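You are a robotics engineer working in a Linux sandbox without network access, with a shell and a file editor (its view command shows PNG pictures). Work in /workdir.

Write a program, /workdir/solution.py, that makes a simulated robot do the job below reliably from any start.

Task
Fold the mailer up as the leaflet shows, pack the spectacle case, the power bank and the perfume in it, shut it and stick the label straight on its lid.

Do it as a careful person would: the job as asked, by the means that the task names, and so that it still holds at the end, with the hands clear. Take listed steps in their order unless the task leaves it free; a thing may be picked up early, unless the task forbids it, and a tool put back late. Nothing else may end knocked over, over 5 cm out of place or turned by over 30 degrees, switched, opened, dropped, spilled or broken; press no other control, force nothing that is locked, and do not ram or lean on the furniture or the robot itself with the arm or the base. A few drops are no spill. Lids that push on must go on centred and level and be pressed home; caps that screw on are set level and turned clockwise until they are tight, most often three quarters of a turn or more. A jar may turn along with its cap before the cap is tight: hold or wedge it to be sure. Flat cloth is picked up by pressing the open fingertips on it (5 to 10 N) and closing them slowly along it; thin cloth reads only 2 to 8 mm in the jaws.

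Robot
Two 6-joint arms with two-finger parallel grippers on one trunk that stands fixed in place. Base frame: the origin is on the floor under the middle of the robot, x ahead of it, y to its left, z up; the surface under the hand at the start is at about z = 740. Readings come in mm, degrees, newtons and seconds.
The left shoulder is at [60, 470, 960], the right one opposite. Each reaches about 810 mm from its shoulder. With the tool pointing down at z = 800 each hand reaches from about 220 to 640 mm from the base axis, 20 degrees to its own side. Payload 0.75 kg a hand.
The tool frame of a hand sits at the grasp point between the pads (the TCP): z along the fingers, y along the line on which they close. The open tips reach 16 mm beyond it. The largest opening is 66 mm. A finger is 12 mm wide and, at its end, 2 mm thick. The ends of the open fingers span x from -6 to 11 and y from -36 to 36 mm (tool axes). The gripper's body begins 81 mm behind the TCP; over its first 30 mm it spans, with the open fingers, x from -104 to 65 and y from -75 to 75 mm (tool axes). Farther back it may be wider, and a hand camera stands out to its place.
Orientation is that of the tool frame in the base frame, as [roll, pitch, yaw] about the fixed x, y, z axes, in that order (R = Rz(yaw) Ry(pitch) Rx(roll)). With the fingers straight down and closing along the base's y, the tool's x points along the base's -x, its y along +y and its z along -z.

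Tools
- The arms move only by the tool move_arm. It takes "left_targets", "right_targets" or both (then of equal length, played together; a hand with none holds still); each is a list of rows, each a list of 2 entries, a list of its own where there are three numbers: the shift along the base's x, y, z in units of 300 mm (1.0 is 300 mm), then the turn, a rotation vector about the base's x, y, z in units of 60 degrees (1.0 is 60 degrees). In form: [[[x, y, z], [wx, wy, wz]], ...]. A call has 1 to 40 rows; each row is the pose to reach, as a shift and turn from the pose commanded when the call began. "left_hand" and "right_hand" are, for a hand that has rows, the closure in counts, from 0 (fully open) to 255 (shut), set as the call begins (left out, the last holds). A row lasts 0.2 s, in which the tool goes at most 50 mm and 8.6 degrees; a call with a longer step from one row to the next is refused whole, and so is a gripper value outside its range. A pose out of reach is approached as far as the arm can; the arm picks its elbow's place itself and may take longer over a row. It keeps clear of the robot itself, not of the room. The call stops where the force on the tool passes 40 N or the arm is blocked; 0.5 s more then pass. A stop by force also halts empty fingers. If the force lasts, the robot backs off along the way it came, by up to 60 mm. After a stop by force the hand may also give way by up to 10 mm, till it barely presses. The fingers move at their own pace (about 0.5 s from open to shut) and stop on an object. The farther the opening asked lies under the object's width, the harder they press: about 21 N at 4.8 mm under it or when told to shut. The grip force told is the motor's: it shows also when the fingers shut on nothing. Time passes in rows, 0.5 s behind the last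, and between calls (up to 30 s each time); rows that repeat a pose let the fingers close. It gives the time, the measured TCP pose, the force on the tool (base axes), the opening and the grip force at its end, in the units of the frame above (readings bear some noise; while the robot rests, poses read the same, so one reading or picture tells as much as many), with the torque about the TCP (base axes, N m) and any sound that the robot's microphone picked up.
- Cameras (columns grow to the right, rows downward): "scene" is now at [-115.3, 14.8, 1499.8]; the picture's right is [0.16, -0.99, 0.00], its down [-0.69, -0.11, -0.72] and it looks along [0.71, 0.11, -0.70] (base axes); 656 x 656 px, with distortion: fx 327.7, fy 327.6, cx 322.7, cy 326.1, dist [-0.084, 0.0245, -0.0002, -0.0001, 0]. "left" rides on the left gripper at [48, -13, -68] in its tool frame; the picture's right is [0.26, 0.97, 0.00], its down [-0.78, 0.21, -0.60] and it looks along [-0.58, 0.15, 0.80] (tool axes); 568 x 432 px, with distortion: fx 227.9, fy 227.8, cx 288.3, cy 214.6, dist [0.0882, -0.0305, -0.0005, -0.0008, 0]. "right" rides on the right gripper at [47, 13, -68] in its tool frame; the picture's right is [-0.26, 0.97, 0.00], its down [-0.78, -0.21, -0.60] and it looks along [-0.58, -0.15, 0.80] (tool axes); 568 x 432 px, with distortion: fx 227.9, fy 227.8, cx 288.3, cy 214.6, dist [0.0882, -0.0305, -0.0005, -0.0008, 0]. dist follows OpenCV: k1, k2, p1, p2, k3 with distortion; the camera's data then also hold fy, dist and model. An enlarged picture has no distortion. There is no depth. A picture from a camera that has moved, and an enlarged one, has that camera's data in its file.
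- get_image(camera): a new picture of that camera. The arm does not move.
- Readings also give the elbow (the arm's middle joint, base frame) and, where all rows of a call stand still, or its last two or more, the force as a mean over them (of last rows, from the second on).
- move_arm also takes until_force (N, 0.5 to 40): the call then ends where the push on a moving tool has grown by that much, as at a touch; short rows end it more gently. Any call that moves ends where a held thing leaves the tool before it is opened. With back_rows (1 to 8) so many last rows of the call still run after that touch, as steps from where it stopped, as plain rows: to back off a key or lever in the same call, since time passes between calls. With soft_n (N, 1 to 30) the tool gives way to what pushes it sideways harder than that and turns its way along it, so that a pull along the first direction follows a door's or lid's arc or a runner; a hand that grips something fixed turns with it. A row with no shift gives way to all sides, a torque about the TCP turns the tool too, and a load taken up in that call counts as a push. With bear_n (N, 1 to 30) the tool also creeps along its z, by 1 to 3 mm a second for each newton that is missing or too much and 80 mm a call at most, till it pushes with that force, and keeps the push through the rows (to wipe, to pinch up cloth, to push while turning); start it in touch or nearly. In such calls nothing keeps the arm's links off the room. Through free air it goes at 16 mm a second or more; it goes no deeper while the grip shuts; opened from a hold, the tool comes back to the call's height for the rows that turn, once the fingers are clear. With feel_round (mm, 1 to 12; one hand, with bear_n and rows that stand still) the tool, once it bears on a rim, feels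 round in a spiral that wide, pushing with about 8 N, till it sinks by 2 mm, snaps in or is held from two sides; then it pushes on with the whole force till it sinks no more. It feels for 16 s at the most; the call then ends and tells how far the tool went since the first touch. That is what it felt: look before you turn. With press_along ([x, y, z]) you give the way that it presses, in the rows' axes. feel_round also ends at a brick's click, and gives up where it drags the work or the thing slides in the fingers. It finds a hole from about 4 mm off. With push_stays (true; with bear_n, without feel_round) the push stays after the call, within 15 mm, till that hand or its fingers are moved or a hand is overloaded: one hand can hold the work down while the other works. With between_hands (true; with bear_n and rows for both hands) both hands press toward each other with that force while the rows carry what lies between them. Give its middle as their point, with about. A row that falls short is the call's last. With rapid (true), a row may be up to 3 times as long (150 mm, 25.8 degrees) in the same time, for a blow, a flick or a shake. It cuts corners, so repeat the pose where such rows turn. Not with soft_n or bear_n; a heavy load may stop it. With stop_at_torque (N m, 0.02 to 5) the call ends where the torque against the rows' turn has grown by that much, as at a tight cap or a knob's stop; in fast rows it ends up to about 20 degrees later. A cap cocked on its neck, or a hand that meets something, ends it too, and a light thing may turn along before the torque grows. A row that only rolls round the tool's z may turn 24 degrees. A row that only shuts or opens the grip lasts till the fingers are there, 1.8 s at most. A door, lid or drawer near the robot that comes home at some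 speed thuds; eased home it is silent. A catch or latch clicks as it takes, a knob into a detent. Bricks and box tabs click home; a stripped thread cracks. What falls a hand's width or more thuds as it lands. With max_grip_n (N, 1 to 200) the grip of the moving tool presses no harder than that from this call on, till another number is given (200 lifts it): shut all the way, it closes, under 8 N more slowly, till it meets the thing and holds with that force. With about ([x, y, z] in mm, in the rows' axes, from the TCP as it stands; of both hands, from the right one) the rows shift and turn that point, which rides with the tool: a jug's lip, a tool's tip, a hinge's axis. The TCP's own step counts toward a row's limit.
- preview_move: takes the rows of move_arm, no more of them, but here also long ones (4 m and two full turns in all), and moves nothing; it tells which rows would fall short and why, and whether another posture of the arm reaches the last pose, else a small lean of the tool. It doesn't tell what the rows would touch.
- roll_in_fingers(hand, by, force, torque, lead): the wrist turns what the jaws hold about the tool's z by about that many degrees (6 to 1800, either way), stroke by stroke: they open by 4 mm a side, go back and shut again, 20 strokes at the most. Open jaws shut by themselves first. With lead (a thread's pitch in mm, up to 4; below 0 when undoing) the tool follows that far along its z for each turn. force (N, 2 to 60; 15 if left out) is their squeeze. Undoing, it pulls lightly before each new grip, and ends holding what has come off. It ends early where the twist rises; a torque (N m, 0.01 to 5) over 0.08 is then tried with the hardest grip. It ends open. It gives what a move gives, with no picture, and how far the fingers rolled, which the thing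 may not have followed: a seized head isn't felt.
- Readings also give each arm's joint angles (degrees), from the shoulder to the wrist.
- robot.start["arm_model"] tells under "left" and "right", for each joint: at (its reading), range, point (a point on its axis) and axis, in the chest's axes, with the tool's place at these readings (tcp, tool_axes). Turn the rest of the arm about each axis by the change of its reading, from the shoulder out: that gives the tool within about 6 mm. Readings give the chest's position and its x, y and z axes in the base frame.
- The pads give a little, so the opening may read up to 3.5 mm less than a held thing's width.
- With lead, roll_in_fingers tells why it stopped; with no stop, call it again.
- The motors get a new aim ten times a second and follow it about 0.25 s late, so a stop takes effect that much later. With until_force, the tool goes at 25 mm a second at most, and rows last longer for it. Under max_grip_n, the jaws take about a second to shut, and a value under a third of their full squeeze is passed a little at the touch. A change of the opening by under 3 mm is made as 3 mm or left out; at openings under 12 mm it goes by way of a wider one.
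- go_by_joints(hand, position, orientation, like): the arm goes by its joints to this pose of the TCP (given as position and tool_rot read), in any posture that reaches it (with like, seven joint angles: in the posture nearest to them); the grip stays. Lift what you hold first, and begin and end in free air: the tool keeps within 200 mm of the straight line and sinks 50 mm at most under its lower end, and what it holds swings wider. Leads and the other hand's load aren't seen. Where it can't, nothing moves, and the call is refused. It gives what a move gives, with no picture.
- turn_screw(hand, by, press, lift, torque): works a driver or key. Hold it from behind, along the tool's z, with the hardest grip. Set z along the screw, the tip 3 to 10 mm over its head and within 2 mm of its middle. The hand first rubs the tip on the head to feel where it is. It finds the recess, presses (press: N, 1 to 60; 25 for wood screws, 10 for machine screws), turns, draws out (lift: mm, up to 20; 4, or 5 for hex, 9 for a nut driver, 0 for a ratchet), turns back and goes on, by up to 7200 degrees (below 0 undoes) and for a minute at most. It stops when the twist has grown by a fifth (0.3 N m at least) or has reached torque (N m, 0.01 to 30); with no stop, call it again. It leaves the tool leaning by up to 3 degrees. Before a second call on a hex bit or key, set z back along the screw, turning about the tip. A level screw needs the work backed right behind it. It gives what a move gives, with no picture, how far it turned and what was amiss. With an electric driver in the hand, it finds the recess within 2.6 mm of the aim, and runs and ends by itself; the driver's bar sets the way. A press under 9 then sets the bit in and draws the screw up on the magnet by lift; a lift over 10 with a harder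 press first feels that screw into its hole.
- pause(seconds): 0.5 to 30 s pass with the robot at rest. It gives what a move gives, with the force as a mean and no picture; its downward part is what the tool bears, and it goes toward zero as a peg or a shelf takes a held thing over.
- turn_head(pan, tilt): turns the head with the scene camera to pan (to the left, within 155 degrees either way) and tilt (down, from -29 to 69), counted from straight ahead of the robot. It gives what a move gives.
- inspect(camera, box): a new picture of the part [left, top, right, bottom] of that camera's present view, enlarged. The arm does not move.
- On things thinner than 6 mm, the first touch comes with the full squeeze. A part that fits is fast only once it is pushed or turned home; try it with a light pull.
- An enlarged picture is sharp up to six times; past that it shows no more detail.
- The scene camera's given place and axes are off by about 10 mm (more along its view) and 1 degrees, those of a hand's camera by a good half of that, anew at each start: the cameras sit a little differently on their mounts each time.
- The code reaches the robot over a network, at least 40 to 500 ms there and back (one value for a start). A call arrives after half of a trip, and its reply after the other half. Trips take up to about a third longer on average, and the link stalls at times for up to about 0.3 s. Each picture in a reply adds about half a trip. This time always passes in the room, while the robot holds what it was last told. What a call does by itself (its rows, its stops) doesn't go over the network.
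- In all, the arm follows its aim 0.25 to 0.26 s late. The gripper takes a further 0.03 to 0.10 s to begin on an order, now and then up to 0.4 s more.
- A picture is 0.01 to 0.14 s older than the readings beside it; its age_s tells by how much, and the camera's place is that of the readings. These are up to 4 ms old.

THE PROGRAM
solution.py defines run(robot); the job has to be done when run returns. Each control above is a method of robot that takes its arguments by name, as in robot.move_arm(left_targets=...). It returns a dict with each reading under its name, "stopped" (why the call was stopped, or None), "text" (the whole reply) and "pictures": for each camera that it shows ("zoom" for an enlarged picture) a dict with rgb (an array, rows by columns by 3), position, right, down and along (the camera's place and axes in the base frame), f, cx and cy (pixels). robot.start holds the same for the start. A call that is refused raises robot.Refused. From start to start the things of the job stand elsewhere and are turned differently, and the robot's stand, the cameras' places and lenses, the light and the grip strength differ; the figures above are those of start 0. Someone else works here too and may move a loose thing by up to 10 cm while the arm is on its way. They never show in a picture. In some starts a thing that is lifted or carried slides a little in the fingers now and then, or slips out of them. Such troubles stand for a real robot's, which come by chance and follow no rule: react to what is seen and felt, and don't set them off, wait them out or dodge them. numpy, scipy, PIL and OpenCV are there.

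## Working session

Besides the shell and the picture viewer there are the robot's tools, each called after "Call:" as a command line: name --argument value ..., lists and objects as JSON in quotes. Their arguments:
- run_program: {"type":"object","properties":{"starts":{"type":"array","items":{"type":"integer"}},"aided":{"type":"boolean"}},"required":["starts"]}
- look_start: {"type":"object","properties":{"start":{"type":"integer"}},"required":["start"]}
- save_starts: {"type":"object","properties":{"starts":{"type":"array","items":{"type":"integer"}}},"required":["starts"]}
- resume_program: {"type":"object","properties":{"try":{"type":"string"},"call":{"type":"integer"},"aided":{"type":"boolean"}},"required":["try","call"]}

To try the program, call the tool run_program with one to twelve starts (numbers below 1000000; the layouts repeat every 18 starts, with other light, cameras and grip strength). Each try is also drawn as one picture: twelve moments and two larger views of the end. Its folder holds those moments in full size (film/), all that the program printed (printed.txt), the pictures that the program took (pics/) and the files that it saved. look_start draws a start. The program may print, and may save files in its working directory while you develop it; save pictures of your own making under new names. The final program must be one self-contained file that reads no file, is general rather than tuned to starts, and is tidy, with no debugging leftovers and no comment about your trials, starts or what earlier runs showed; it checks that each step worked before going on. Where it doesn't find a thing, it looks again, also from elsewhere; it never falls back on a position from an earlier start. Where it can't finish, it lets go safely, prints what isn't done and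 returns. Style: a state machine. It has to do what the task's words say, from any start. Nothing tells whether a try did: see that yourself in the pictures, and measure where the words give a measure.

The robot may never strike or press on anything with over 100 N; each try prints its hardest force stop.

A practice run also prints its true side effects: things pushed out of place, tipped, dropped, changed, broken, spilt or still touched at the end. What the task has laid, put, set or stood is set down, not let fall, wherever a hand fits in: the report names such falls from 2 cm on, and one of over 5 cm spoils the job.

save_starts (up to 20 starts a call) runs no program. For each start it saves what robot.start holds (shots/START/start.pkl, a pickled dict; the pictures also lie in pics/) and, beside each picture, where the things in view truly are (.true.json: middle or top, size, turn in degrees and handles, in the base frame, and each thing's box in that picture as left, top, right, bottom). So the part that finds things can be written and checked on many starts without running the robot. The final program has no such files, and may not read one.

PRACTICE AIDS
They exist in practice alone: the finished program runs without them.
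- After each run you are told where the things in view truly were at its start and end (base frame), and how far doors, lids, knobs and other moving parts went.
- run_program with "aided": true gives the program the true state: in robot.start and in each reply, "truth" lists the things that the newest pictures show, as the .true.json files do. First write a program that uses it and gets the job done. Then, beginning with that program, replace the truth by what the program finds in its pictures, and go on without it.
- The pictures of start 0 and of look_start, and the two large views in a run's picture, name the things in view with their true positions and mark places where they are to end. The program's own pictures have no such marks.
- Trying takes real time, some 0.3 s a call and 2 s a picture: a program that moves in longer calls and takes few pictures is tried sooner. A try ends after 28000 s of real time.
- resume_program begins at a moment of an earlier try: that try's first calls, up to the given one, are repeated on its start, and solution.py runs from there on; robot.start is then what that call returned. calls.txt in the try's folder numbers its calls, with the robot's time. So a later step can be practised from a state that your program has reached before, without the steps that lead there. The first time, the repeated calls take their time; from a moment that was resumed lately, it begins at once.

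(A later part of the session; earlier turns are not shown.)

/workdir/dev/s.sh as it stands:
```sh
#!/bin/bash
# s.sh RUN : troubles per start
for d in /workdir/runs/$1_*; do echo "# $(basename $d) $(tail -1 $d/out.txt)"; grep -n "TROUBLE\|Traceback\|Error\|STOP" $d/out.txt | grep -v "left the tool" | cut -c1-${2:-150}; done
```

Call:
run_program --starts '[1,4,9,10,12,13,14,15]' --aided true

```text
start 1: the program ran to its end; ended at 1047 s after 674 calls; force stops 0; side effects: none; picture: runs/078_start1/film.png
truly, at the start (base frame, mm): mailer middle [346.0, 21.0, 741.0], turned -125.0 degrees; spectacle case middle [302.0, 358.0, 753.0], turned -120.0 degrees; mailer inside top [349.0, 19.0, 743.0], turned -125.0 degrees; power bank middle [488.0, 332.0, 750.0], turned 152.0 degrees; perfume middle [339.0, 470.0, 753.0], turned -4.0 degrees; label middle [459.0, -283.0, 815.0], turned -114.0 degrees; mailer front wall middle [273.0, 73.0, 741.0], turned to 0.0 degrees (shut 90.0, open 0.0); mailer right outer wall middle [271.0, -85.0, 741.0], turned to -0.0 degrees (shut 90.0, open 0.0); mailer right front ear middle [203.0, -26.0, 741.0], turned to -0.0 degrees (shut 90.0, open 0.0); mailer right wall top middle [251.0, -113.0, 741.0], turned to 0.0 degrees (shut 90.0, open 0.0); mailer back wall middle [420.0, -31.0, 741.0], turned to -0.0 degrees (shut 90.0, open 0.0); mailer right back ear middle [349.0, -129.0, 741.0], turned to 0.0 degrees (shut 90.0, open 0.0); mailer right inner wall middle [231.0, -141.0, 741.0], turned to 0.0 degrees (shut 90.0, open 0.0); mailer left front ear middle [343.0, 172.0, 741.0], turned to -0.0 degrees (shut 90.0, open 0.0); mailer left outer wall middle [421.0, 127.0, 741.0], turned to -0.0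 degrees (shut 90.0, open 0.0); mailer left back ear middle [489.0, 69.0, 741.0], turned to 0.0 degrees (shut 90.0, open 0.0)
truly, at the end (base frame, mm): mailer middle [388.0, 25.0, 741.0], turned -90.0 degrees; label middle [384.0, 7.0, 804.0], turned -87.0 degrees; label feeder middle [504.0, -303.0, 777.0], turned -115.0 degrees; mailer left wall top middle [388.0, 120.0, 805.0], turned to 81.5 degrees (shut 90.0, open 0.0); mailer left outer wall middle [388.0, 123.0, 773.0], turned to 89.6 degrees (shut 90.0, open 0.0); mailer left inner wall middle [388.0, 116.0, 775.0], turned to 97.7 degrees (shut 90.0, open 0.0); mailer left lid wing middle [389.0, 111.0, 779.0], turned to 92.5 degrees (shut 90.0, open 0.0)
truly, parts that move: mailer front wall turns from 90 (shut) to 0 (open) degrees: 0 at the start, 0 to 161.6 on the way, 89.4 at the end; mailer right outer wall turns from 90 (shut) to 0 (open) degrees: -0 at the start, -2.4 to 90.4 on the way, 89.6 at the end; mailer right front ear turns from 90 (shut) to 0 (open) degrees: -0 at the start, -78.9 to 158 on the way, 89.5 at the end; mailer right wall top turns from 90 (shut) to 0 (open) degrees: 0 at the start, 0 to 99.7 on the way, 80.4 at the end; mailer back wall turns from 90 (shut) to 0 (open) degrees: -0 at the start, -0 to 100.6 on the way, 90.8 at the end; mailer right back ear turns from 90 (shut) to 0 (open) degrees: 0 at the start, -2.1 to 150.5 on the way, 89.5 at the end; mailer right inner wall turns from 90 (shut) to 0 (open) degrees: 0 at the start, 0 to 109 on the way, 98.8 at the end; mailer left front ear turns from 90 (shut) to 0 (open) degrees: -0 at the start, -78.9 to 161.3 on the way, 89.5 at the end
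The mailer is folded, packed, shut and labelled.

start 4: the program ran to its end; ended at 499 s after 295 calls; force stops 0; side effects: none; picture: runs/078_start4/film.png
truly, at the start (base frame, mm): mailer middle [301.0, 92.0, 741.0], turned -123.0 degrees; spectacle case middle [262.0, 385.0, 753.0], turned -46.0 degrees; mailer inside top [304.0, 90.0, 743.0], turned -123.0 degrees; power bank middle [494.0, 305.0, 750.0], turned 157.0 degrees; perfume middle [409.0, 396.0, 753.0], turned 144.0 degrees; label middle [434.0, -290.0, 815.0], turned -127.0 degrees; mailer right back ear middle [310.0, -58.0, 741.0], turned to 0.0 degrees (shut 90.0, open 0.0); mailer right outer wall middle [230.0, -17.0, 741.0], turned to -0.0 degrees (shut 90.0, open 0.0); mailer right wall top middle [211.0, -47.0, 741.0], turned to 0.0 degrees (shut 90.0, open 0.0); mailer back wall middle [377.0, 43.0, 741.0], turned to -0.0 degrees (shut 90.0, open 0.0); mailer right inner wall middle [193.0, -76.0, 741.0], turned to 0.0 degrees (shut 90.0, open 0.0); mailer right lid wing middle [392.0, -98.0, 741.0], turned to 0.0 degrees (shut 90.0, open 0.0); mailer front wall middle [225.0, 141.0, 741.0], turned to 0.0 degrees (shut 90.0, open 0.0); mailer lid middle [452.0, -5.0, 741.0], turned to -0.0 degrees (shut 90.0, open 0.0); mailer left back ear middle [441.0, 145.0, 741.0], turned to 0.0 degrees (shut 90.0, open 0.0); mailer left outer wall middle [371.0, 201.0, 741.0], turned to -0.0 degrees (shut 90.0, open 0.0)
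truly, at the end (base frame, mm): mailer middle [410.0, 22.0, 741.0], turned -91.0 degrees; spectacle case middle [262.0, 385.0, 753.0], turned -46.0 degrees; mailer inside top [414.0, 22.0, 743.0], turned -91.0 degrees; power bank middle [494.0, 305.0, 750.0], turned 157.0 degrees; perfume middle [409.0, 396.0, 753.0], turned 144.0 degrees; label middle [434.0, -290.0, 815.0], turned -127.0 degrees; label feeder middle [474.0, -320.0, 777.0], turned -127.0 degrees; mailer left inner wall middle [413.0, 222.0, 742.0], turned to -0.0 degrees (shut 90.0, open 0.0); mailer left wall top middle [412.0, 187.0, 742.0], turned to 0.3 degrees (shut 90.0, open 0.0); mailer right inner wall middle [408.0, -177.0, 742.0], turned to -0.0 degrees (shut 90.0, open 0.0); mailer left front ear middle [336.0, 138.0, 772.0], turned to -41.7 degrees (shut 90.0, open 0.0); mailer left outer wall middle [412.0, 152.0, 742.0], turned to 0.2 degrees (shut 90.0, open 0.0); mailer right wall top middle [408.0, -142.0, 742.0], turned to 0.2 degrees (shut 90.0, open 0.0); mailer left back ear middle [494.0, 143.0, 761.0], turned to 0.0 degrees (shut 90.0, open 0.0); mailer left lid wing middle [556.0, 131.0, 827.0], turned to 8.1 degrees (shut 90.0, open 0.0); mailer right outer wall middle [409.0, -108.0, 742.0], turned to 0.0 degrees (shut 90.0, open 0.0)
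truly, parts that move: mailer right back ear turns from 90 (shut) to 0 (open) degrees: 0 at the start, -2.1 to 0.1 on the way, -0.6 at the end; mailer right outer wall turns from 90 (shut) to 0 (open) degrees: -0 at the start, -0 to -0 on the way, 0 at the end; mailer right wall top turns from 90 (shut) to 0 (open) degrees: 0 at the start, 0 to 0.2 on the way, 0.2 at the end; mailer back wall turns from 90 (shut) to 0 (open) degrees: -0 at the start, -0 to 100.8 on the way, 40.3 at the end; mailer right inner wall turns from 90 (shut) to 0 (open) degrees: 0 at the start, 0 to 0 on the way, -0 at the end; mailer right lid wing turns from 90 (shut) to 0 (open) degrees: 0 at the start, 0 to 0.1 on the way, 0.1 at the end; mailer front wall turns from 90 (shut) to 0 (open) degrees: 0 at the start, 0 to 161.8 on the way, 90.4 at the end; mailer lid turns from 90 (shut) to 0 (open) degrees: -0 at the start, -0 to 24.5 on the way, 7.4 at the end
Stopped, as the right back ear crease stands at 9 degrees. Not done: fold the right back ear, fold the left front ear, fold the left back ear, raise the left flap, roll the left wall, raise the right flap, roll the right wall, place the mailer, pack the power bank, pack the perfume, pack the spectacle case, fold the left wing, fold the right wing, fold the tuck, shut the lid, peel the label, lay the label, press the label on.

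start 9: the program ran to its end; ended at 489 s after 322 calls; force stops 0; side effects: none; picture: runs/078_start9/film.png
truly, at the start (base frame, mm): mailer middle [306.0, 65.0, 741.0], turned -69.0 degrees; spectacle case middle [258.0, 424.0, 753.0], turned 137.0 degrees; mailer inside top [310.0, 67.0, 743.0], turned -69.0 degrees; power bank middle [503.0, 293.0, 750.0], turned -141.0 degrees; perfume middle [396.0, 396.0, 753.0], turned -116.0 degrees; label middle [423.0, -341.0, 815.0], turned -122.0 degrees; mailer right outer wall middle [354.0, -56.0, 741.0], turned to -0.0 degrees (shut 90.0, open 0.0); mailer right wall top middle [366.0, -88.0, 741.0], turned to 0.0 degrees (shut 90.0, open 0.0); mailer right back ear middle [434.0, -15.0, 741.0], turned to 0.0 degrees (shut 90.0, open 0.0); mailer right inner wall middle [379.0, -120.0, 741.0], turned to 0.0 degrees (shut 90.0, open 0.0); mailer right front ear middle [268.0, -80.0, 741.0], turned to -0.0 degrees (shut 90.0, open 0.0); mailer back wall middle [391.0, 98.0, 741.0], turned to -0.0 degrees (shut 90.0, open 0.0); mailer front wall middle [222.0, 32.0, 741.0], turned to 0.0 degrees (shut 90.0, open 0.0); mailer right lid wing middle [514.0, 28.0, 741.0], turned to 0.0 degrees (shut 90.0, open 0.0); mailer lid middle [474.0, 130.0, 741.0], turned to -0.0 degrees (shut 90.0, open 0.0); mailer left outer wall middle [259.0, 186.0, 741.0], turned to -0.0 degrees (shut 90.0, open 0.0)
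truly, at the end (base frame, mm): mailer middle [351.0, -36.0, 776.0], turned -107.0 degrees; spectacle case middle [258.0, 424.0, 753.0], turned 137.0 degrees; mailer inside top [355.0, -37.0, 775.0], turned -107.0 degrees; power bank middle [503.0, 293.0, 750.0], turned -141.0 degrees; perfume middle [396.0, 396.0, 753.0], turned -116.0 degrees; label middle [423.0, -341.0, 815.0], turned -122.0 degrees; mailer right inner wall middle [293.0, -227.0, 777.0], turned to -0.0 degrees (shut 90.0, open 0.0); label feeder middle [465.0, -368.0, 777.0], turned -122.0 degrees; mailer right wall top middle [303.0, -194.0, 777.0], turned to 0.2 degrees (shut 90.0, open 0.0); mailer right outer wall middle [313.0, -160.0, 776.0], turned to 0.2 degrees (shut 90.0, open 0.0); mailer right front ear middle [313.0, -125.0, 824.0], turned to 86.5 degrees (shut 90.0, open 0.0); mailer right back ear middle [398.0, -152.0, 768.0], turned to 85.8 degrees (shut 90.0, open 0.0); mailer right lid wing middle [481.0, -191.0, 748.0], turned to 0.1 degrees (shut 90.0, open 0.0); mailer left inner wall middle [440.0, 91.0, 842.0], turned to 1.4 degrees (shut 90.0, open 0.0); mailer left wall top middle [420.0, 94.0, 814.0], turned to 38.6 degrees (shut 90.0, open 0.0); mailer left outer wall middle [399.0, 76.0, 794.0], turned to 44.1 degrees (shut 90.0, open 0.0)
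truly, parts that move: mailer right outer wall turns from 90 (shut) to 0 (open) degrees: -0 at the start, -0 to 1.3 on the way, 0.2 at the end; mailer right wall top turns from 90 (shut) to 0 (open) degrees: 0 at the start, 0 to 0.3 on the way, 0.2 at the end; mailer right back ear turns from 90 (shut) to 0 (open) degrees: 0 at the start, -1.6 to 164.5 on the way, 85.8 at the end; mailer right inner wall turns from 90 (shut) to 0 (open) degrees: 0 at the start, 0 to 0 on the way, -0 at the end; mailer right front ear turns from 90 (shut) to 0 (open) degrees: -0 at the start, -78.9 to 161.3 on the way, 86.5 at the end; mailer back wall turns from 90 (shut) to 0 (open) degrees: -0 at the start, -0 to 98.1 on the way, 30.3 at the end; mailer front wall turns from 90 (shut) to 0 (open) degrees: 0 at the start, 0 to 161.8 on the way, 83.8 at the end; mailer right lid wing turns from 90 (shut) to 0 (open) degrees: 0 at the start, 0 to 0.1 on the way, 0.1 at the end
Stopped, as the mailer does not look as it should. Not done: raise the left flap, roll the left wall, raise the right flap, roll the right wall, place the mailer, pack the power bank, pack the perfume, pack the spectacle case, fold the left wing, fold the right wing, fold the tuck, shut the lid, peel the label, lay the label, press the label on.

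start 10: the program ran to its end; ended at 817 s after 540 calls; force stops 1, the hardest at 41 N; side effects: none; picture: runs/078_start10/film.png
truly, at the start (base frame, mm): mailer middle [291.0, 51.0, 741.0], turned -63.0 degrees; spectacle case middle [265.0, 437.0, 753.0], turned -57.0 degrees; mailer inside top [295.0, 52.0, 743.0], turned -63.0 degrees; power bank middle [524.0, 357.0, 750.0], turned 55.0 degrees; perfume middle [383.0, 372.0, 753.0], turned -74.0 degrees; label middle [314.0, -356.0, 815.0], turned -76.0 degrees; mailer front wall middle [210.0, 10.0, 741.0], turned to 0.0 degrees (shut 90.0, open 0.0); mailer right front ear middle [265.0, -98.0, 741.0], turned to -0.0 degrees (shut 90.0, open 0.0); mailer right outer wall middle [349.0, -66.0, 741.0], turned to -0.0 degrees (shut 90.0, open 0.0); mailer right wall top middle [365.0, -97.0, 741.0], turned to 0.0 degrees (shut 90.0, open 0.0); mailer back wall middle [372.0, 91.0, 741.0], turned to -0.0 degrees (shut 90.0, open 0.0); mailer right back ear middle [425.0, -18.0, 741.0], turned to 0.0 degrees (shut 90.0, open 0.0); mailer right inner wall middle [380.0, -128.0, 741.0], turned to 0.0 degrees (shut 90.0, open 0.0); mailer left outer wall middle [233.0, 167.0, 741.0], turned to -0.0 degrees (shut 90.0, open 0.0); mailer left back ear middle [317.0, 199.0, 741.0], turned to 0.0 degrees (shut 90.0, open 0.0); mailer left wall top middle [218.0, 198.0, 741.0], turned to 0.0 degrees (shut 90.0, open 0.0)
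truly, at the end (base frame, mm): mailer middle [364.0, 18.0, 741.0], turned -91.0 degrees; spectacle case middle [348.0, 41.0, 780.0], turned 90.0 degrees; power bank middle [368.0, 25.0, 753.0], turned -177.0 degrees; label middle [314.0, -356.0, 815.0], turned -76.0 degrees; label feeder middle [363.0, -344.0, 777.0], turned -76.0 degrees; mailer left wall top middle [365.0, 113.0, 805.0], turned to 80.2 degrees (shut 90.0, open 0.0); mailer left lid wing middle [361.0, 106.0, 800.0], turned to 88.0 degrees (shut 90.0, open 0.0); mailer left outer wall middle [365.0, 117.0, 773.0], turned to 89.7 degrees (shut 90.0, open 0.0); mailer left inner wall middle [365.0, 110.0, 775.0], turned to 99.9 degrees (shut 90.0, open 0.0); mailer right wall top middle [362.0, -77.0, 805.0], turned to 80.7 degrees (shut 90.0, open 0.0); mailer right lid wing middle [358.0, -68.0, 800.0], turned to 91.4 degrees (shut 90.0, open 0.0); mailer right outer wall middle [362.0, -80.0, 773.0], turned to 89.6 degrees (shut 90.0, open 0.0); mailer right inner wall middle [362.0, -73.0, 775.0], turned to 98.5 degrees (shut 90.0, open 0.0); mailer lid middle [367.0, 18.0, 822.0], turned to 71.7 degrees (shut 90.0, open 0.0); mailer tuck flap middle [310.0, 19.0, 812.0], turned to 101.9 degrees (shut 90.0, open 0.0); mailer front wall middle [304.0, 19.0, 773.0], turned to 89.4 degrees (shut 90.0, open 0.0)
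truly, parts that move: mailer front wall turns from 90 (shut) to 0 (open) degrees: 0 at the start, 0 to 161.6 on the way, 89.4 at the end; mailer right front ear turns from 90 (shut) to 0 (open) degrees: -0 at the start, -78.9 to 161.8 on the way, 89.5 at the end; mailer right outer wall turns from 90 (shut) to 0 (open) degrees: -0 at the start, -5.2 to 90.4 on the way, 89.6 at the end; mailer right wall top turns from 90 (shut) to 0 (open) degrees: 0 at the start, -0.4 to 99.4 on the way, 80.7 at the end; mailer back wall turns from 90 (shut) to 0 (open) degrees: -0 at the start, -0 to 97.6 on the way, 90.5 at the end; mailer right back ear turns from 90 (shut) to 0 (open) degrees: 0 at the start, -2.6 to 159.8 on the way, 89.5 at the end; mailer right inner wall turns from 90 (shut) to 0 (open) degrees: 0 at the start, 0 to 109.8 on the way, 98.5 at the end; mailer left outer wall turns from 90 (shut) to 0 (open) degrees: -0 at the start, -0 to 90.5 on the way, 89.7 at the end
Stopped, as the mailer does not look as it should. Not done: shut the lid, peel the label, lay the label, press the label on.

start 12: the program ran to its end; ended at 513 s after 336 calls; force stops 0; side effects: none; picture: runs/078_start12/film.png
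truly, at the start (base frame, mm): mailer middle [276.0, -5.0, 741.0], turned -111.0 degrees; spectacle case middle [269.0, 399.0, 753.0], turned 73.0 degrees; mailer inside top [279.0, -7.0, 743.0], turned -111.0 degrees; power bank middle [377.0, 296.0, 750.0], turned -68.0 degrees; perfume middle [478.0, 317.0, 753.0], turned 19.0 degrees; label middle [338.0, -317.0, 815.0], turned -95.0 degrees; mailer back wall middle [360.0, -38.0, 741.0], turned to -0.0 degrees (shut 90.0, open 0.0); mailer front wall middle [192.0, 27.0, 741.0], turned to 0.0 degrees (shut 90.0, open 0.0); mailer left outer wall middle [323.0, 116.0, 741.0], turned to -0.0 degrees (shut 90.0, open 0.0); mailer right outer wall middle [228.0, -127.0, 741.0], turned to -0.0 degrees (shut 90.0, open 0.0); mailer left back ear middle [403.0, 75.0, 741.0], turned to 0.0 degrees (shut 90.0, open 0.0); mailer left front ear middle [236.0, 140.0, 741.0], turned to -0.0 degrees (shut 90.0, open 0.0); mailer right back ear middle [315.0, -151.0, 741.0], turned to 0.0 degrees (shut 90.0, open 0.0); mailer left wall top middle [335.0, 148.0, 741.0], turned to 0.0 degrees (shut 90.0, open 0.0); mailer left inner wall middle [348.0, 180.0, 741.0], turned to 0.0 degrees (shut 90.0, open 0.0); mailer lid middle [443.0, -71.0, 741.0], turned to -0.0 degrees (shut 90.0, open 0.0)
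truly, at the end (base frame, mm): mailer middle [416.0, -7.0, 741.0], turned -94.0 degrees; spectacle case middle [269.0, 399.0, 753.0], turned 73.0 degrees; mailer inside top [420.0, -7.0, 743.0], turned -94.0 degrees; power bank middle [377.0, 296.0, 750.0], turned -68.0 degrees; perfume middle [478.0, 317.0, 753.0], turned 19.0 degrees; label middle [338.0, -317.0, 815.0], turned -95.0 degrees; label feeder middle [388.0, -321.0, 777.0], turned -95.0 degrees; mailer right inner wall middle [401.0, -205.0, 742.0], turned to -0.0 degrees (shut 90.0, open 0.0); mailer left inner wall middle [431.0, 192.0, 743.0], turned to -0.0 degrees (shut 90.0, open 0.0); mailer right wall top middle [404.0, -171.0, 742.0], turned to 0.2 degrees (shut 90.0, open 0.0); mailer left wall top middle [428.0, 158.0, 742.0], turned to 0.3 degrees (shut 90.0, open 0.0); mailer left front ear middle [348.0, 114.0, 772.0], turned to -41.1 degrees (shut 90.0, open 0.0); mailer right outer wall middle [406.0, -136.0, 742.0], turned to 0.1 degrees (shut 90.0, open 0.0); mailer left outer wall middle [426.0, 123.0, 742.0], turned to 0.5 degrees (shut 90.0, open 0.0); mailer right back ear middle [489.0, -133.0, 761.0], turned to -0.1 degrees (shut 90.0, open 0.0); mailer right front ear middle [376.0, -100.0, 772.0], turned to 87.0 degrees (shut 90.0, open 0.0)
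truly, parts that move: mailer back wall turns from 90 (shut) to 0 (open) degrees: -0 at the start, -0 to 101.5 on the way, 39.6 at the end; mailer front wall turns from 90 (shut) to 0 (open) degrees: 0 at the start, 0 to 161.7 on the way, 89.5 at the end; mailer left outer wall turns from 90 (shut) to 0 (open) degrees: -0 at the start, -0 to 0.5 on the way, 0.5 at the end; mailer right outer wall turns from 90 (shut) to 0 (open) degrees: -0 at the start, -0 to 0.1 on the way, 0.1 at the end; mailer left back ear turns from 90 (shut) to 0 (open) degrees: 0 at the start, 0 to 0 on the way, 0 at the end; mailer left front ear turns from 90 (shut) to 0 (open) degrees: -0 at the start, -78.9 to -0 on the way, -41.1 at the end; mailer right back ear turns from 90 (shut) to 0 (open) degrees: 0 at the start, -2.7 to 0.3 on the way, -0.1 at the end; mailer left wall top turns from 90 (shut) to 0 (open) degrees: 0 at the start, 0 to 0.4 on the way, 0.3 at the end
Stopped, as the right back ear crease stands at 8 degrees. Not done: fold the right back ear, fold the left front ear, fold the left back ear, raise the left flap, roll the left wall, raise the right flap, roll the right wall, place the mailer, pack the power bank, pack the perfume, pack the spectacle case, fold the left wing, fold the right wing, fold the tuck, shut the lid, peel the label, lay the label, press the label on.

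start 13: the program ran to its end; ended at 953 s after 586 calls; force stops 1, the hardest at 42 N; side effects: none; picture: runs/078_start13/film.png
truly, at the start (base frame, mm): mailer middle [326.0, -34.0, 741.0], turned -72.0 degrees; spectacle case middle [337.0, 348.0, 753.0], turned 132.0 degrees; mailer inside top [330.0, -32.0, 743.0], turned -72.0 degrees; power bank middle [473.0, 287.0, 750.0], turned -10.0 degrees; perfume middle [461.0, 374.0, 753.0], turned 42.0 degrees; label middle [500.0, -374.0, 815.0], turned -80.0 degrees; mailer left back ear middle [373.0, 110.0, 741.0], turned to 0.0 degrees (shut 90.0, open 0.0); mailer left inner wall middle [263.0, 155.0, 741.0], turned to 0.0 degrees (shut 90.0, open 0.0); mailer left wall top middle [274.0, 123.0, 741.0], turned to 0.0 degrees (shut 90.0, open 0.0); mailer left lid wing middle [462.0, 128.0, 741.0], turned to 0.0 degrees (shut 90.0, open 0.0); mailer left outer wall middle [285.0, 90.0, 741.0], turned to -0.0 degrees (shut 90.0, open 0.0); mailer right outer wall middle [368.0, -157.0, 741.0], turned to -0.0 degrees (shut 90.0, open 0.0); mailer back wall middle [413.0, -5.0, 741.0], turned to -0.0 degrees (shut 90.0, open 0.0); mailer front wall middle [241.0, -62.0, 741.0], turned to 0.0 degrees (shut 90.0, open 0.0); mailer right back ear middle [449.0, -120.0, 741.0], turned to 0.0 degrees (shut 90.0, open 0.0); mailer right wall top middle [379.0, -190.0, 741.0], turned to 0.0 degrees (shut 90.0, open 0.0)
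truly, at the end (base frame, mm): mailer middle [381.0, 24.0, 741.0], turned -92.0 degrees; spectacle case middle [365.0, 44.0, 779.0], turned -89.0 degrees; mailer inside top [385.0, 24.0, 743.0], turned -92.0 degrees; power bank middle [386.0, 46.0, 753.0], turned 178.0 degrees; perfume middle [382.0, -12.0, 756.0], turned 175.0 degrees; label middle [500.0, -374.0, 815.0], turned -80.0 degrees; mailer left lid wing middle [387.0, 111.0, 834.0], turned to 88.4 degrees (shut 90.0, open 0.0); mailer left wall top middle [384.0, 119.0, 805.0], turned to 83.8 degrees (shut 90.0, open 0.0); mailer left outer wall middle [384.0, 122.0, 773.0], turned to 89.6 degrees (shut 90.0, open 0.0); mailer left inner wall middle [384.0, 115.0, 774.0], turned to 95.5 degrees (shut 90.0, open 0.0); label feeder middle [549.0, -365.0, 777.0], turned -80.0 degrees; mailer right lid wing middle [381.0, -62.0, 834.0], turned to 92.5 degrees (shut 90.0, open 0.0); mailer right wall top middle [378.0, -71.0, 805.0], turned to 80.7 degrees (shut 90.0, open 0.0); mailer right outer wall middle [377.0, -75.0, 773.0], turned to 89.6 degrees (shut 90.0, open 0.0); mailer right inner wall middle [378.0, -68.0, 775.0], turned to 98.5 degrees (shut 90.0, open 0.0); mailer tuck flap middle [338.0, 25.0, 884.0], turned to 65.2 degrees (shut 90.0, open 0.0)
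truly, parts that move: mailer left back ear turns from 90 (shut) to 0 (open) degrees: 0 at the start, -1.7 to 154.6 on the way, 89.5 at the end; mailer left inner wall turns from 90 (shut) to 0 (open) degrees: 0 at the start, 0 to 104 on the way, 95.5 at the end; mailer left wall top turns from 90 (shut) to 0 (open) degrees: 0 at the start, 0 to 99.4 on the way, 83.8 at the end; mailer left lid wing turns from 90 (shut) to 0 (open) degrees: 0 at the start, 0 to 172 on the way, 88.4 at the end; mailer left outer wall turns from 90 (shut) to 0 (open) degrees: -0 at the start, -0 to 90.4 on the way, 89.6 at the end; mailer right outer wall turns from 90 (shut) to 0 (open) degrees: -0 at the start, -4.9 to 90.4 on the way, 89.6 at the end; mailer back wall turns from 90 (shut) to 0 (open) degrees: -0 at the start, -0 to 98 on the way, 91 at the end; mailer front wall turns from 90 (shut) to 0 (open) degrees: 0 at the start, 0 to 161.9 on the way, 89.4 at the end
Stopped, as the mailer does not look as it should. Not done: shut the lid, peel the label, lay the label, press the label on.

start 14: the program ran to its end; ended at 1056 s after 674 calls; force stops 0; side effects: none; picture: runs/078_start14/film.png
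truly, at the start (base frame, mm): mailer middle [314.0, 44.0, 741.0], turned -90.0 degrees; spectacle case middle [255.0, 351.0, 753.0], turned 158.0 degrees; mailer inside top [318.0, 44.0, 743.0], turned -90.0 degrees; power bank middle [389.0, 314.0, 750.0], turned -65.0 degrees; perfume middle [465.0, 435.0, 753.0], turned 62.0 degrees; label middle [266.0, -387.0, 815.0], turned -79.0 degrees; mailer right outer wall middle [315.0, -86.0, 741.0], turned to -0.0 degrees (shut 90.0, open 0.0); mailer right back ear middle [405.0, -76.0, 741.0], turned to 0.0 degrees (shut 90.0, open 0.0); mailer right wall top middle [316.0, -121.0, 741.0], turned to 0.0 degrees (shut 90.0, open 0.0); mailer back wall middle [405.0, 45.0, 741.0], turned to -0.0 degrees (shut 90.0, open 0.0); mailer left inner wall middle [313.0, 243.0, 741.0], turned to 0.0 degrees (shut 90.0, open 0.0); mailer right inner wall middle [316.0, -155.0, 741.0], turned to 0.0 degrees (shut 90.0, open 0.0); mailer right front ear middle [226.0, -78.0, 741.0], turned to -0.0 degrees (shut 90.0, open 0.0); mailer left wall top middle [313.0, 209.0, 741.0], turned to 0.0 degrees (shut 90.0, open 0.0); mailer right lid wing middle [495.0, -65.0, 741.0], turned to 0.0 degrees (shut 90.0, open 0.0); mailer front wall middle [224.0, 43.0, 741.0], turned to 0.0 degrees (shut 90.0, open 0.0)
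truly, at the end (base frame, mm): mailer middle [376.0, 22.0, 741.0], turned -89.0 degrees; label middle [377.0, 5.0, 804.0], turned -88.0 degrees; label feeder middle [318.0, -378.0, 777.0], turned -77.0 degrees; facecloth middle [303.0, 734.0, 761.0], its own corners [[317.0, 730.0, 742.0], [295.0, 637.0, 743.0], [257.0, 608.0, 744.0], [269.0, 866.0, 743.0]], 29% lying open; mailer left wall top middle [375.0, 117.0, 805.0], turned to 81.0 degrees (shut 90.0, open 0.0); mailer left outer wall middle [375.0, 120.0, 773.0], turned to 89.6 degrees (shut 90.0, open 0.0); mailer left inner wall middle [375.0, 113.0, 775.0], turned to 98.3 degrees (shut 90.0, open 0.0); mailer left lid wing middle [376.0, 109.0, 779.0], turned to 89.1 degrees (shut 90.0, open 0.0)
truly, parts that move: mailer right outer wall turns from 90 (shut) to 0 (open) degrees: -0 at the start, -6.5 to 90.4 on the way, 89.7 at the end; mailer right back ear turns from 90 (shut) to 0 (open) degrees: 0 at the start, -2.8 to 159.6 on the way, 89.5 at the end; mailer right wall top turns from 90 (shut) to 0 (open) degrees: 0 at the start, -1.1 to 98.2 on the way, 79.4 at the end; mailer back wall turns from 90 (shut) to 0 (open) degrees: -0 at the start, -0 to 98.8 on the way, 90.8 at the end; mailer left inner wall turns from 90 (shut) to 0 (open) degrees: 0 at the start, 0 to 109.6 on the way, 98.3 at the end; mailer right inner wall turns from 90 (shut) to 0 (open) degrees: 0 at the start, -0.5 to 111.3 on the way, 99.8 at the end; mailer right front ear turns from 90 (shut) to 0 (open) degrees: -0 at the start, -78.9 to 158 on the way, 89.5 at the end; mailer left wall top turns from 90 (shut) to 0 (open) degrees: 0 at the start, 0 to 99.3 on the way, 81 at the end
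The mailer is folded, packed, shut and labelled.

start 15: the program ran to its end; ended at 1279 s after 732 calls; force stops 0; side effects: none; picture: runs/078_start15/film.png
truly, at the start (base frame, mm): mailer middle [329.0, -27.0, 741.0], turned -114.0 degrees; spectacle case middle [297.0, 434.0, 753.0], turned -55.0 degrees; mailer inside top [333.0, -28.0, 743.0], turned -114.0 degrees; power bank middle [483.0, 304.0, 750.0], turned -77.0 degrees; perfume middle [530.0, 454.0, 753.0], turned 145.0 degrees; label middle [422.0, -345.0, 815.0], turned -92.0 degrees; mailer back wall middle [412.0, -64.0, 741.0], turned to -0.0 degrees (shut 90.0, open 0.0); mailer left inner wall middle [411.0, 155.0, 741.0], turned to 0.0 degrees (shut 90.0, open 0.0); mailer front wall middle [247.0, 10.0, 741.0], turned to 0.0 degrees (shut 90.0, open 0.0); mailer left outer wall middle [382.0, 92.0, 741.0], turned to -0.0 degrees (shut 90.0, open 0.0); mailer left back ear middle [460.0, 47.0, 741.0], turned to 0.0 degrees (shut 90.0, open 0.0); mailer left wall top middle [397.0, 124.0, 741.0], turned to 0.0 degrees (shut 90.0, open 0.0); mailer right outer wall middle [276.0, -145.0, 741.0], turned to -0.0 degrees (shut 90.0, open 0.0); mailer right back ear middle [361.0, -174.0, 741.0], turned to 0.0 degrees (shut 90.0, open 0.0); mailer left front ear middle [298.0, 120.0, 741.0], turned to -0.0 degrees (shut 90.0, open 0.0); mailer lid middle [493.0, -101.0, 741.0], turned to -0.0 degrees (shut 90.0, open 0.0)
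truly, at the end (base frame, mm): mailer middle [386.0, 16.0, 741.0], turned -92.0 degrees; label middle [383.0, -2.0, 804.0], turned -90.0 degrees; label feeder middle [471.0, -346.0, 777.0], turned -93.0 degrees; facecloth middle [353.0, 734.0, 761.0], its own corners [[367.0, 730.0, 742.0], [345.0, 637.0, 743.0], [307.0, 608.0, 744.0], [319.0, 865.0, 743.0]], 29% lying open; mailer left wall top middle [390.0, 111.0, 805.0], turned to 79.7 degrees (shut 90.0, open 0.0); mailer left outer wall middle [390.0, 114.0, 773.0], turned to 89.6 degrees (shut 90.0, open 0.0); mailer left inner wall middle [390.0, 107.0, 775.0], turned to 99.5 degrees (shut 90.0, open 0.0); mailer left lid wing middle [390.0, 102.0, 779.0], turned to 91.8 degrees (shut 90.0, open 0.0)
truly, parts that move: mailer back wall turns from 90 (shut) to 0 (open) degrees: -0 at the start, -0 to 99.5 on the way, 90.8 at the end; mailer left inner wall turns from 90 (shut) to 0 (open) degrees: 0 at the start, 0 to 109.9 on the way, 99.5 at the end; mailer front wall turns from 90 (shut) to 0 (open) degrees: 0 at the start, 0 to 161.8 on the way, 89.4 at the end; mailer left outer wall turns from 90 (shut) to 0 (open) degrees: -0 at the start, -0 to 90.4 on the way, 89.6 at the end; mailer left back ear turns from 90 (shut) to 0 (open) degrees: 0 at the start, -2 to 166.1 on the way, 89.5 at the end; mailer left wall top turns from 90 (shut) to 0 (open) degrees: 0 at the start, 0 to 98.1 on the way, 79.7 at the end; mailer right outer wall turns from 90 (shut) to 0 (open) degrees: -0 at the start, -4.1 to 90.4 on the way, 89.6 at the end; mailer right back ear turns from 90 (shut) to 0 (open) degrees: 0 at the start, -2.4 to 157.8 on the way, 89.5 at the end
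The mailer is folded, packed, shut and labelled.
```

```bash
cd /workdir/dev
./s.sh 078; for s in 4 12; do echo "#### $s"; grep -n "## [0-9]* raise the back" ../runs/078_start$s/out.txt; awk '/## [0-9]* raise the back/{p=1} p' ../runs/078_start$s/out.txt | grep -v checkpoint | sed 's/[a-z]*=[-0-9]*? //g' | cut -c1-200; done
```

```text
# 078_start1 real 2011 robot 1046.6 calls 674
# 078_start10 real 1601 robot 816.9 calls 540
226:   STOP 518 stopped in row 2 (left hand): the force on the tool passed its limit at 41 N (the readings are from after the stop); the commanded pos
227:TROUBLE shut the lid: stopped in row 2 (left hand): the force on the tool passed its limit at 41 N (the readings are from after the stop); the com
231:TROUBLE shut the lid: the mailer does not look as it should
# 078_start12 real 847 robot 513.1 calls 336
78:TROUBLE fold the right back ear: the right back ear crease stands at 6 degrees
86:TROUBLE fold the right back ear: the right back ear crease stands at 8 degrees
# 078_start13 real 1801 robot 953.0 calls 586
232:   STOP 564 stopped in row 3 (left hand): the force on the tool passed its limit at 42 N (the readings are from after the stop); the commanded pos
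233:TROUBLE shut the lid: stopped in row 3 (left hand): the force on the tool passed its limit at 42 N (the readings are from after the stop); the com
237:TROUBLE shut the lid: the mailer does not look as it should
# 078_start14 real 2030 robot 1055.3 calls 674
# 078_start15 real 2330 robot 1278.2 calls 732
178:TROUBLE pack the spectacle case: the spectacle case is not where it was
# 078_start4 real 806 robot 499.0 calls 295
69:TROUBLE fold the right back ear: the right back ear crease stands at 8 degrees
77:TROUBLE fold the right back ear: the right back ear crease stands at 9 degrees
# 078_start9 real 855 robot 488.5 calls 322
88:TROUBLE raise the left flap: the mailer does not look as it should
92:TROUBLE raise the left flap: the mailer does not look as it should
#### 4
37:## 4 raise the back wall 255.9 lid=5?
## 4 raise the back wall 255.9 lid=5?
   level 3.2 [229.2 103.    4.6]
   under l [210.1 105.1   6.6] F [ 7.1 -5.1 -2.8] g 66.0
   swept 32 l [ 22.5 100.2  99.1] F [ 5.5 -0.8  7.5] g 66.0 bw=101 llw=23 lid=18 [310.   1.  20.] t 0
   see 33 [311.5  -3.1  21. ] [ 1.5 -3.1  0.8] 0.009 back=49/46? tilt 0
## 5 lift the front wall 302.5 llw=8 lid=9?
   dragged [ 26.  142.    7.3] [ 32.4 145.1   4.5]
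   see 34 [409.6  17.5   0.4] [ 1.6 -3.5  0.1] 0.012 back=42/46? tilt 0
   pry 2.4/8.1 2.7/5.9 2.4/4.4 2.6/1.7 2.6/1.5 2.6/1.5 3.2/1.6 5.4/1.8 8.9/1.7 12.8/2.0 16.9/1.9 19.3/2.2 22.6/2.2 25.9/2.3 29.6/2.2 37.3/2.4 43.9/2.3
   pried 35 l [-108.8  -24.1   43.9] F [-13.4   6.4   3.8] g 66.0 bw=40 fw=41 lid=8 [408.  21.   0.] t 0
   see 36 [409.3  17.6   0.3] [ 1.3 -3.4  0.3] 0.015 front=15/16 back=40/40 tilt 0
## 6 raise the front wall 352.1 bw=40 fw=16 lid=8
   level 4.4 [-127.3   20.9    8.1]
   under l [-118.8   20.6    9.2] F [-3.6  4.3  1.4] g 66.0
   swept 37 l [-25.2  18.8  36.9] F [-6.4  2.8  9. ] g 66.0 bw=40 fw=139 lfe=-8 rfe=-8 [410.  22.  -1.] t 0
   pressed l [-20.3  18.5  30.5] F [-8.3  9.5 23. ] g 65.6
   pressed l [-16.4  18.7  22.3] F [-3.2  2.3 20.8] g 64.8
   pressed l [-16.   18.4  21.7] F [-6.5  7.1 27.9] g 65.2
   pressed l [-15.9  18.4  21.4] F [-6.   5.7 32.8] g 64.8
   see 38 [411.3  17.3  -1.2] [ 1.3 -3.7 -0.1] 0.009 back=42/40? left front ear=-40/-42 right front ear=-42/-42 front=94/93? tilt 0
## 7 fold the right front ear 386.3 lfe=-42 rfe=-42
   led r [-31.4  70.1  30.6] F [-1.1  3.2  0.9] g 66.0
   squeezed 39 r [-54.4  65.2  30.3] F [-2.8  4.5  0.8] g 14.8 bw=40 fw=90 lfe=-42 rfe=159 [409.  21.  -2.] t 0
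   see 40 [409.8  16.9  -1.7] [ 0.8 -4.1  0.1] 0.009 back=42/40 right front ear=92/87 tilt 0
## 8 fold the right back ear 414.7 bw=40 fw=90 lfe=-42 rfe=87
   under r [ 85.1 147.8  14.5] F [-5.5  5.3  1.3] g 66.0
   over 41 r [75.6 61.2 30.2] F [-0.4 -0.1  0.9] g 65.6 bw=40 fw=90 lfe=-42 lid=7 rfe=87 [409.  22.  -1.] t 0
   see 42 [410.4  17.8  -1.1] [ 1.4 -4.2 -0. ] 0.009 back=42/40? right back ear=8/-0 tilt 0
TROUBLE fold the right back ear: the right back ear crease stands at 8 degrees
   trouble 43 l [-59.1  45.5  21.7] F [ 1.9 -1.3 17. ] g 1.8 fw=90 lfe=-42 rfe=87 [409.  22.  -1.] t 0
   see 44 [411.3  17.8  -1.1] [ 1.3 -4.2  0.1] 0.009 front=91/90? back=42/40? right back ear=7/-0? tilt 0
## 9 fold the right back ear 453.2 lfe=-42 llw=8 rfe=87?
   under r [ 83.8 148.1  14.6] F [-4.1  6.6  1. ] g 66.0
   over 45 r [73.5 61.6 29.3] F [-3.   4.5  2.2] g 65.6 bw=40 fw=90 lfe=-42 lid=7 rfe=87 [410.  23.  -1.] t 0
   see 46 [410.9  18.7  -0.7] [ 0.9 -4.3  0.2] 0.010 back=42/40? right back ear=9/-1 tilt 0
TROUBLE fold the right back ear: the right back ear crease stands at 9 degrees
   trouble 47 l [-59.2  42.5  22.7] F [ 1.9 -2.4 16.9] g 1.8 fw=90 lfe=-42 rfe=87 [410.  23.  -1.] t 0
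END fold the right back ear lfe=-42 llw=8 rfe=87?
real 806 robot 499.0 calls 295
#### 12
41:## 4 raise the back wall 267.2 llw=1? lid=5?
## 4 raise the back wall 267.2 lid=5?
   level 6.0 [229.6 101.9   8.4]
   under l [208.1 105.5   8.3] F [ 6.  -3.8 -3.3] g 66.0
   swept 34 l [ 20.2 105.9  90.9] F [5.5 1.1 3.7] g 66.0 bw=102 llw=24 lid=16 [306.  -6.  23.] t 0
   see 35 [309.5  -5.   23.2] [4.5 2.  0.4] 0.018 back=46/45? tilt 0
## 5 lift the front wall 309.2 llw=9 lid=8?
   dragged [ 23.9 139.7   8.8] [ 31.8 147.2   6.2]
   see 36 [406.4  -4.    3.1] [3.4 3.  0.5] 0.010 back=39/45? tilt 0
   dragged [ 25.1 140.    9.1] [ 23.3 140.3   7.8]
   see 37 [414.   -1.2  -2.4] [3.  2.8 0.5] 0.014 back=41/45? tilt 0
   pry 2.6/6.1 2.4/0.2 2.3/0.1 3.5/-0.5 5.3/-0.2 9.0/-0.3 9.6/-0.2 13.1/-0.0 15.9/0.1 21.3/0.2 25.4/0.5 31.8/0.7 39.0/-25.6
   pried 38 l [-63.2   0.9  39. ] F [-3.2  6.6  0.4] g 65.8 bw=40 fw=8 lid=7 [410.  -5.  -3.] t 0
   see 39 [413.   -1.1  -2.4] [3.  3.9 0.6] 0.030 front=7/8 back=39/40 tilt 0
   pry 2.4/6.4 2.7/-1.9 2.6/-2.2 3.5/-2.6 4.1/-2.7 6.3/-3.0 10.1/-3.3 14.4/-3.5 18.3/-3.9 22.3/-4.2 26.4/-4.3 30.7/-4.8 35.1/-4.8 37.8/-4.9
   pried 40 l [-104.5  -25.    37.8] F [-12.5   4.7   2.3] g 66.0 bw=40 fw=44 lid=7 [410.  -5.  -3.] t 0
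   see 41 [412.9  -1.1  -2.4] [2.9 3.9 0.5] 0.032 front=18/19 back=39/40 tilt 0
## 6 raise the front wall 378.9 bw=40 fw=19 lid=7
   level 4.5 [-127.9   22.1    6.9]
   under l [-114.8   20.6   10.4] F [-2.6  3.8  1.3] g 65.8
   swept 42 l [-24.   21.6  37.3] F [-6.9  3.5  8.5] g 66.0 bw=40 fw=138 lfe=-5 rfe=-5 [413.  -3.  -5.] t 0
   pressed l [-19.7  21.1  31.3] F [-6.2  6.4 21.4] g 65.2
   pressed l [-15.6  21.1  22.9] F [-1.6  1.9 21.1] g 64.8
   pressed l [-14.9  20.9  21.8] F [-5.8  7.5 26.8] g 65.0
   pressed l [-14.9  20.8  21.3] F [-7.3  7.7 33.1] g 65.0
   see 43 [416.   -0.8  -4.2] [3.  3.2 0.5] 0.012 back=41/40? left front ear=-39/-41 right front ear=-41/-41 front=91/92? tilt 0
## 7 fold the right front ear 410.6 lfe=-41 rfe=-41
   led r [-31.4  69.9  31.1] F [-1.5  4.4  2.4] g 66.0
   squeezed 44 r [-52.5  66.1  31.7] F [-2.8  3.3  2. ] g 14.8 bw=40 fw=90 lfe=-41 rfe=159 [412.  -4.  -5.] t 0
   see 45 [414.7  -1.3  -4.8] [2.7 2.7 0.5] 0.014 back=41/40 right front ear=92/87 tilt 0
## 8 fold the right back ear 436.2 bw=40 fw=90 lfe=-41 rfe=87
   under r [ 85.9 149.3  13.8] F [-3.4  5.6  0.9] g 66.0
   over 46 r [74.6 62.3 29.9] F [-2.7  4.5  1. ] g 66.0 bw=40 fw=90 lfe=-41 lid=7 rfe=87 [413.  -3.  -5.] t 0
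   see 47 [415.6   0.1  -4.1] [2.6 3.1 0.7] 0.013 back=41/40 right back ear=6/0 tilt 0
TROUBLE fold the right back ear: the right back ear crease stands at 6 degrees
   trouble 48 l [-58.2  42.2  23. ] F [ 0.9 -1.3 18.9] g 1.8 bw=40 fw=90 lfe=-41 rfe=87 [413.  -3.  -5.] t 0
   see 49 [417.9  -1.7  -4.1] [2.9 3.3 0.4] 0.011 front=89/89? back=41/40? right back ear=6/0 tilt 0
## 9 fold the right back ear 472.5 lfe=-41 rfe=87
   under r [ 85.3 149.5  13.7] F [-3.3  5.4  2. ] g 66.0
   over 50 r [73.6 61.2 29.4] F [-2.7  4.2  1.3] g 66.0 bw=40 fw=90 lfe=-41 lid=7 rfe=87 [415.  -4.  -4.] t 0
   see 51 [418.5  -0.8  -3.5] [3.5 3.2 0.7] 0.012 back=41/40 right back ear=8/-0 tilt 0
TROUBLE fold the right back ear: the right back ear crease stands at 8 degrees
   trouble 52 l [-58.5  42.5  23. ] F [ 0.4 -0.6 18.3] g 1.8 bw=40 fw=90 lfe=-41 rfe=87 [415.  -4.  -4.] t 0
END fold the right back ear lfe=-41 rfe=87
real 847 robot 513.1 calls 336
```

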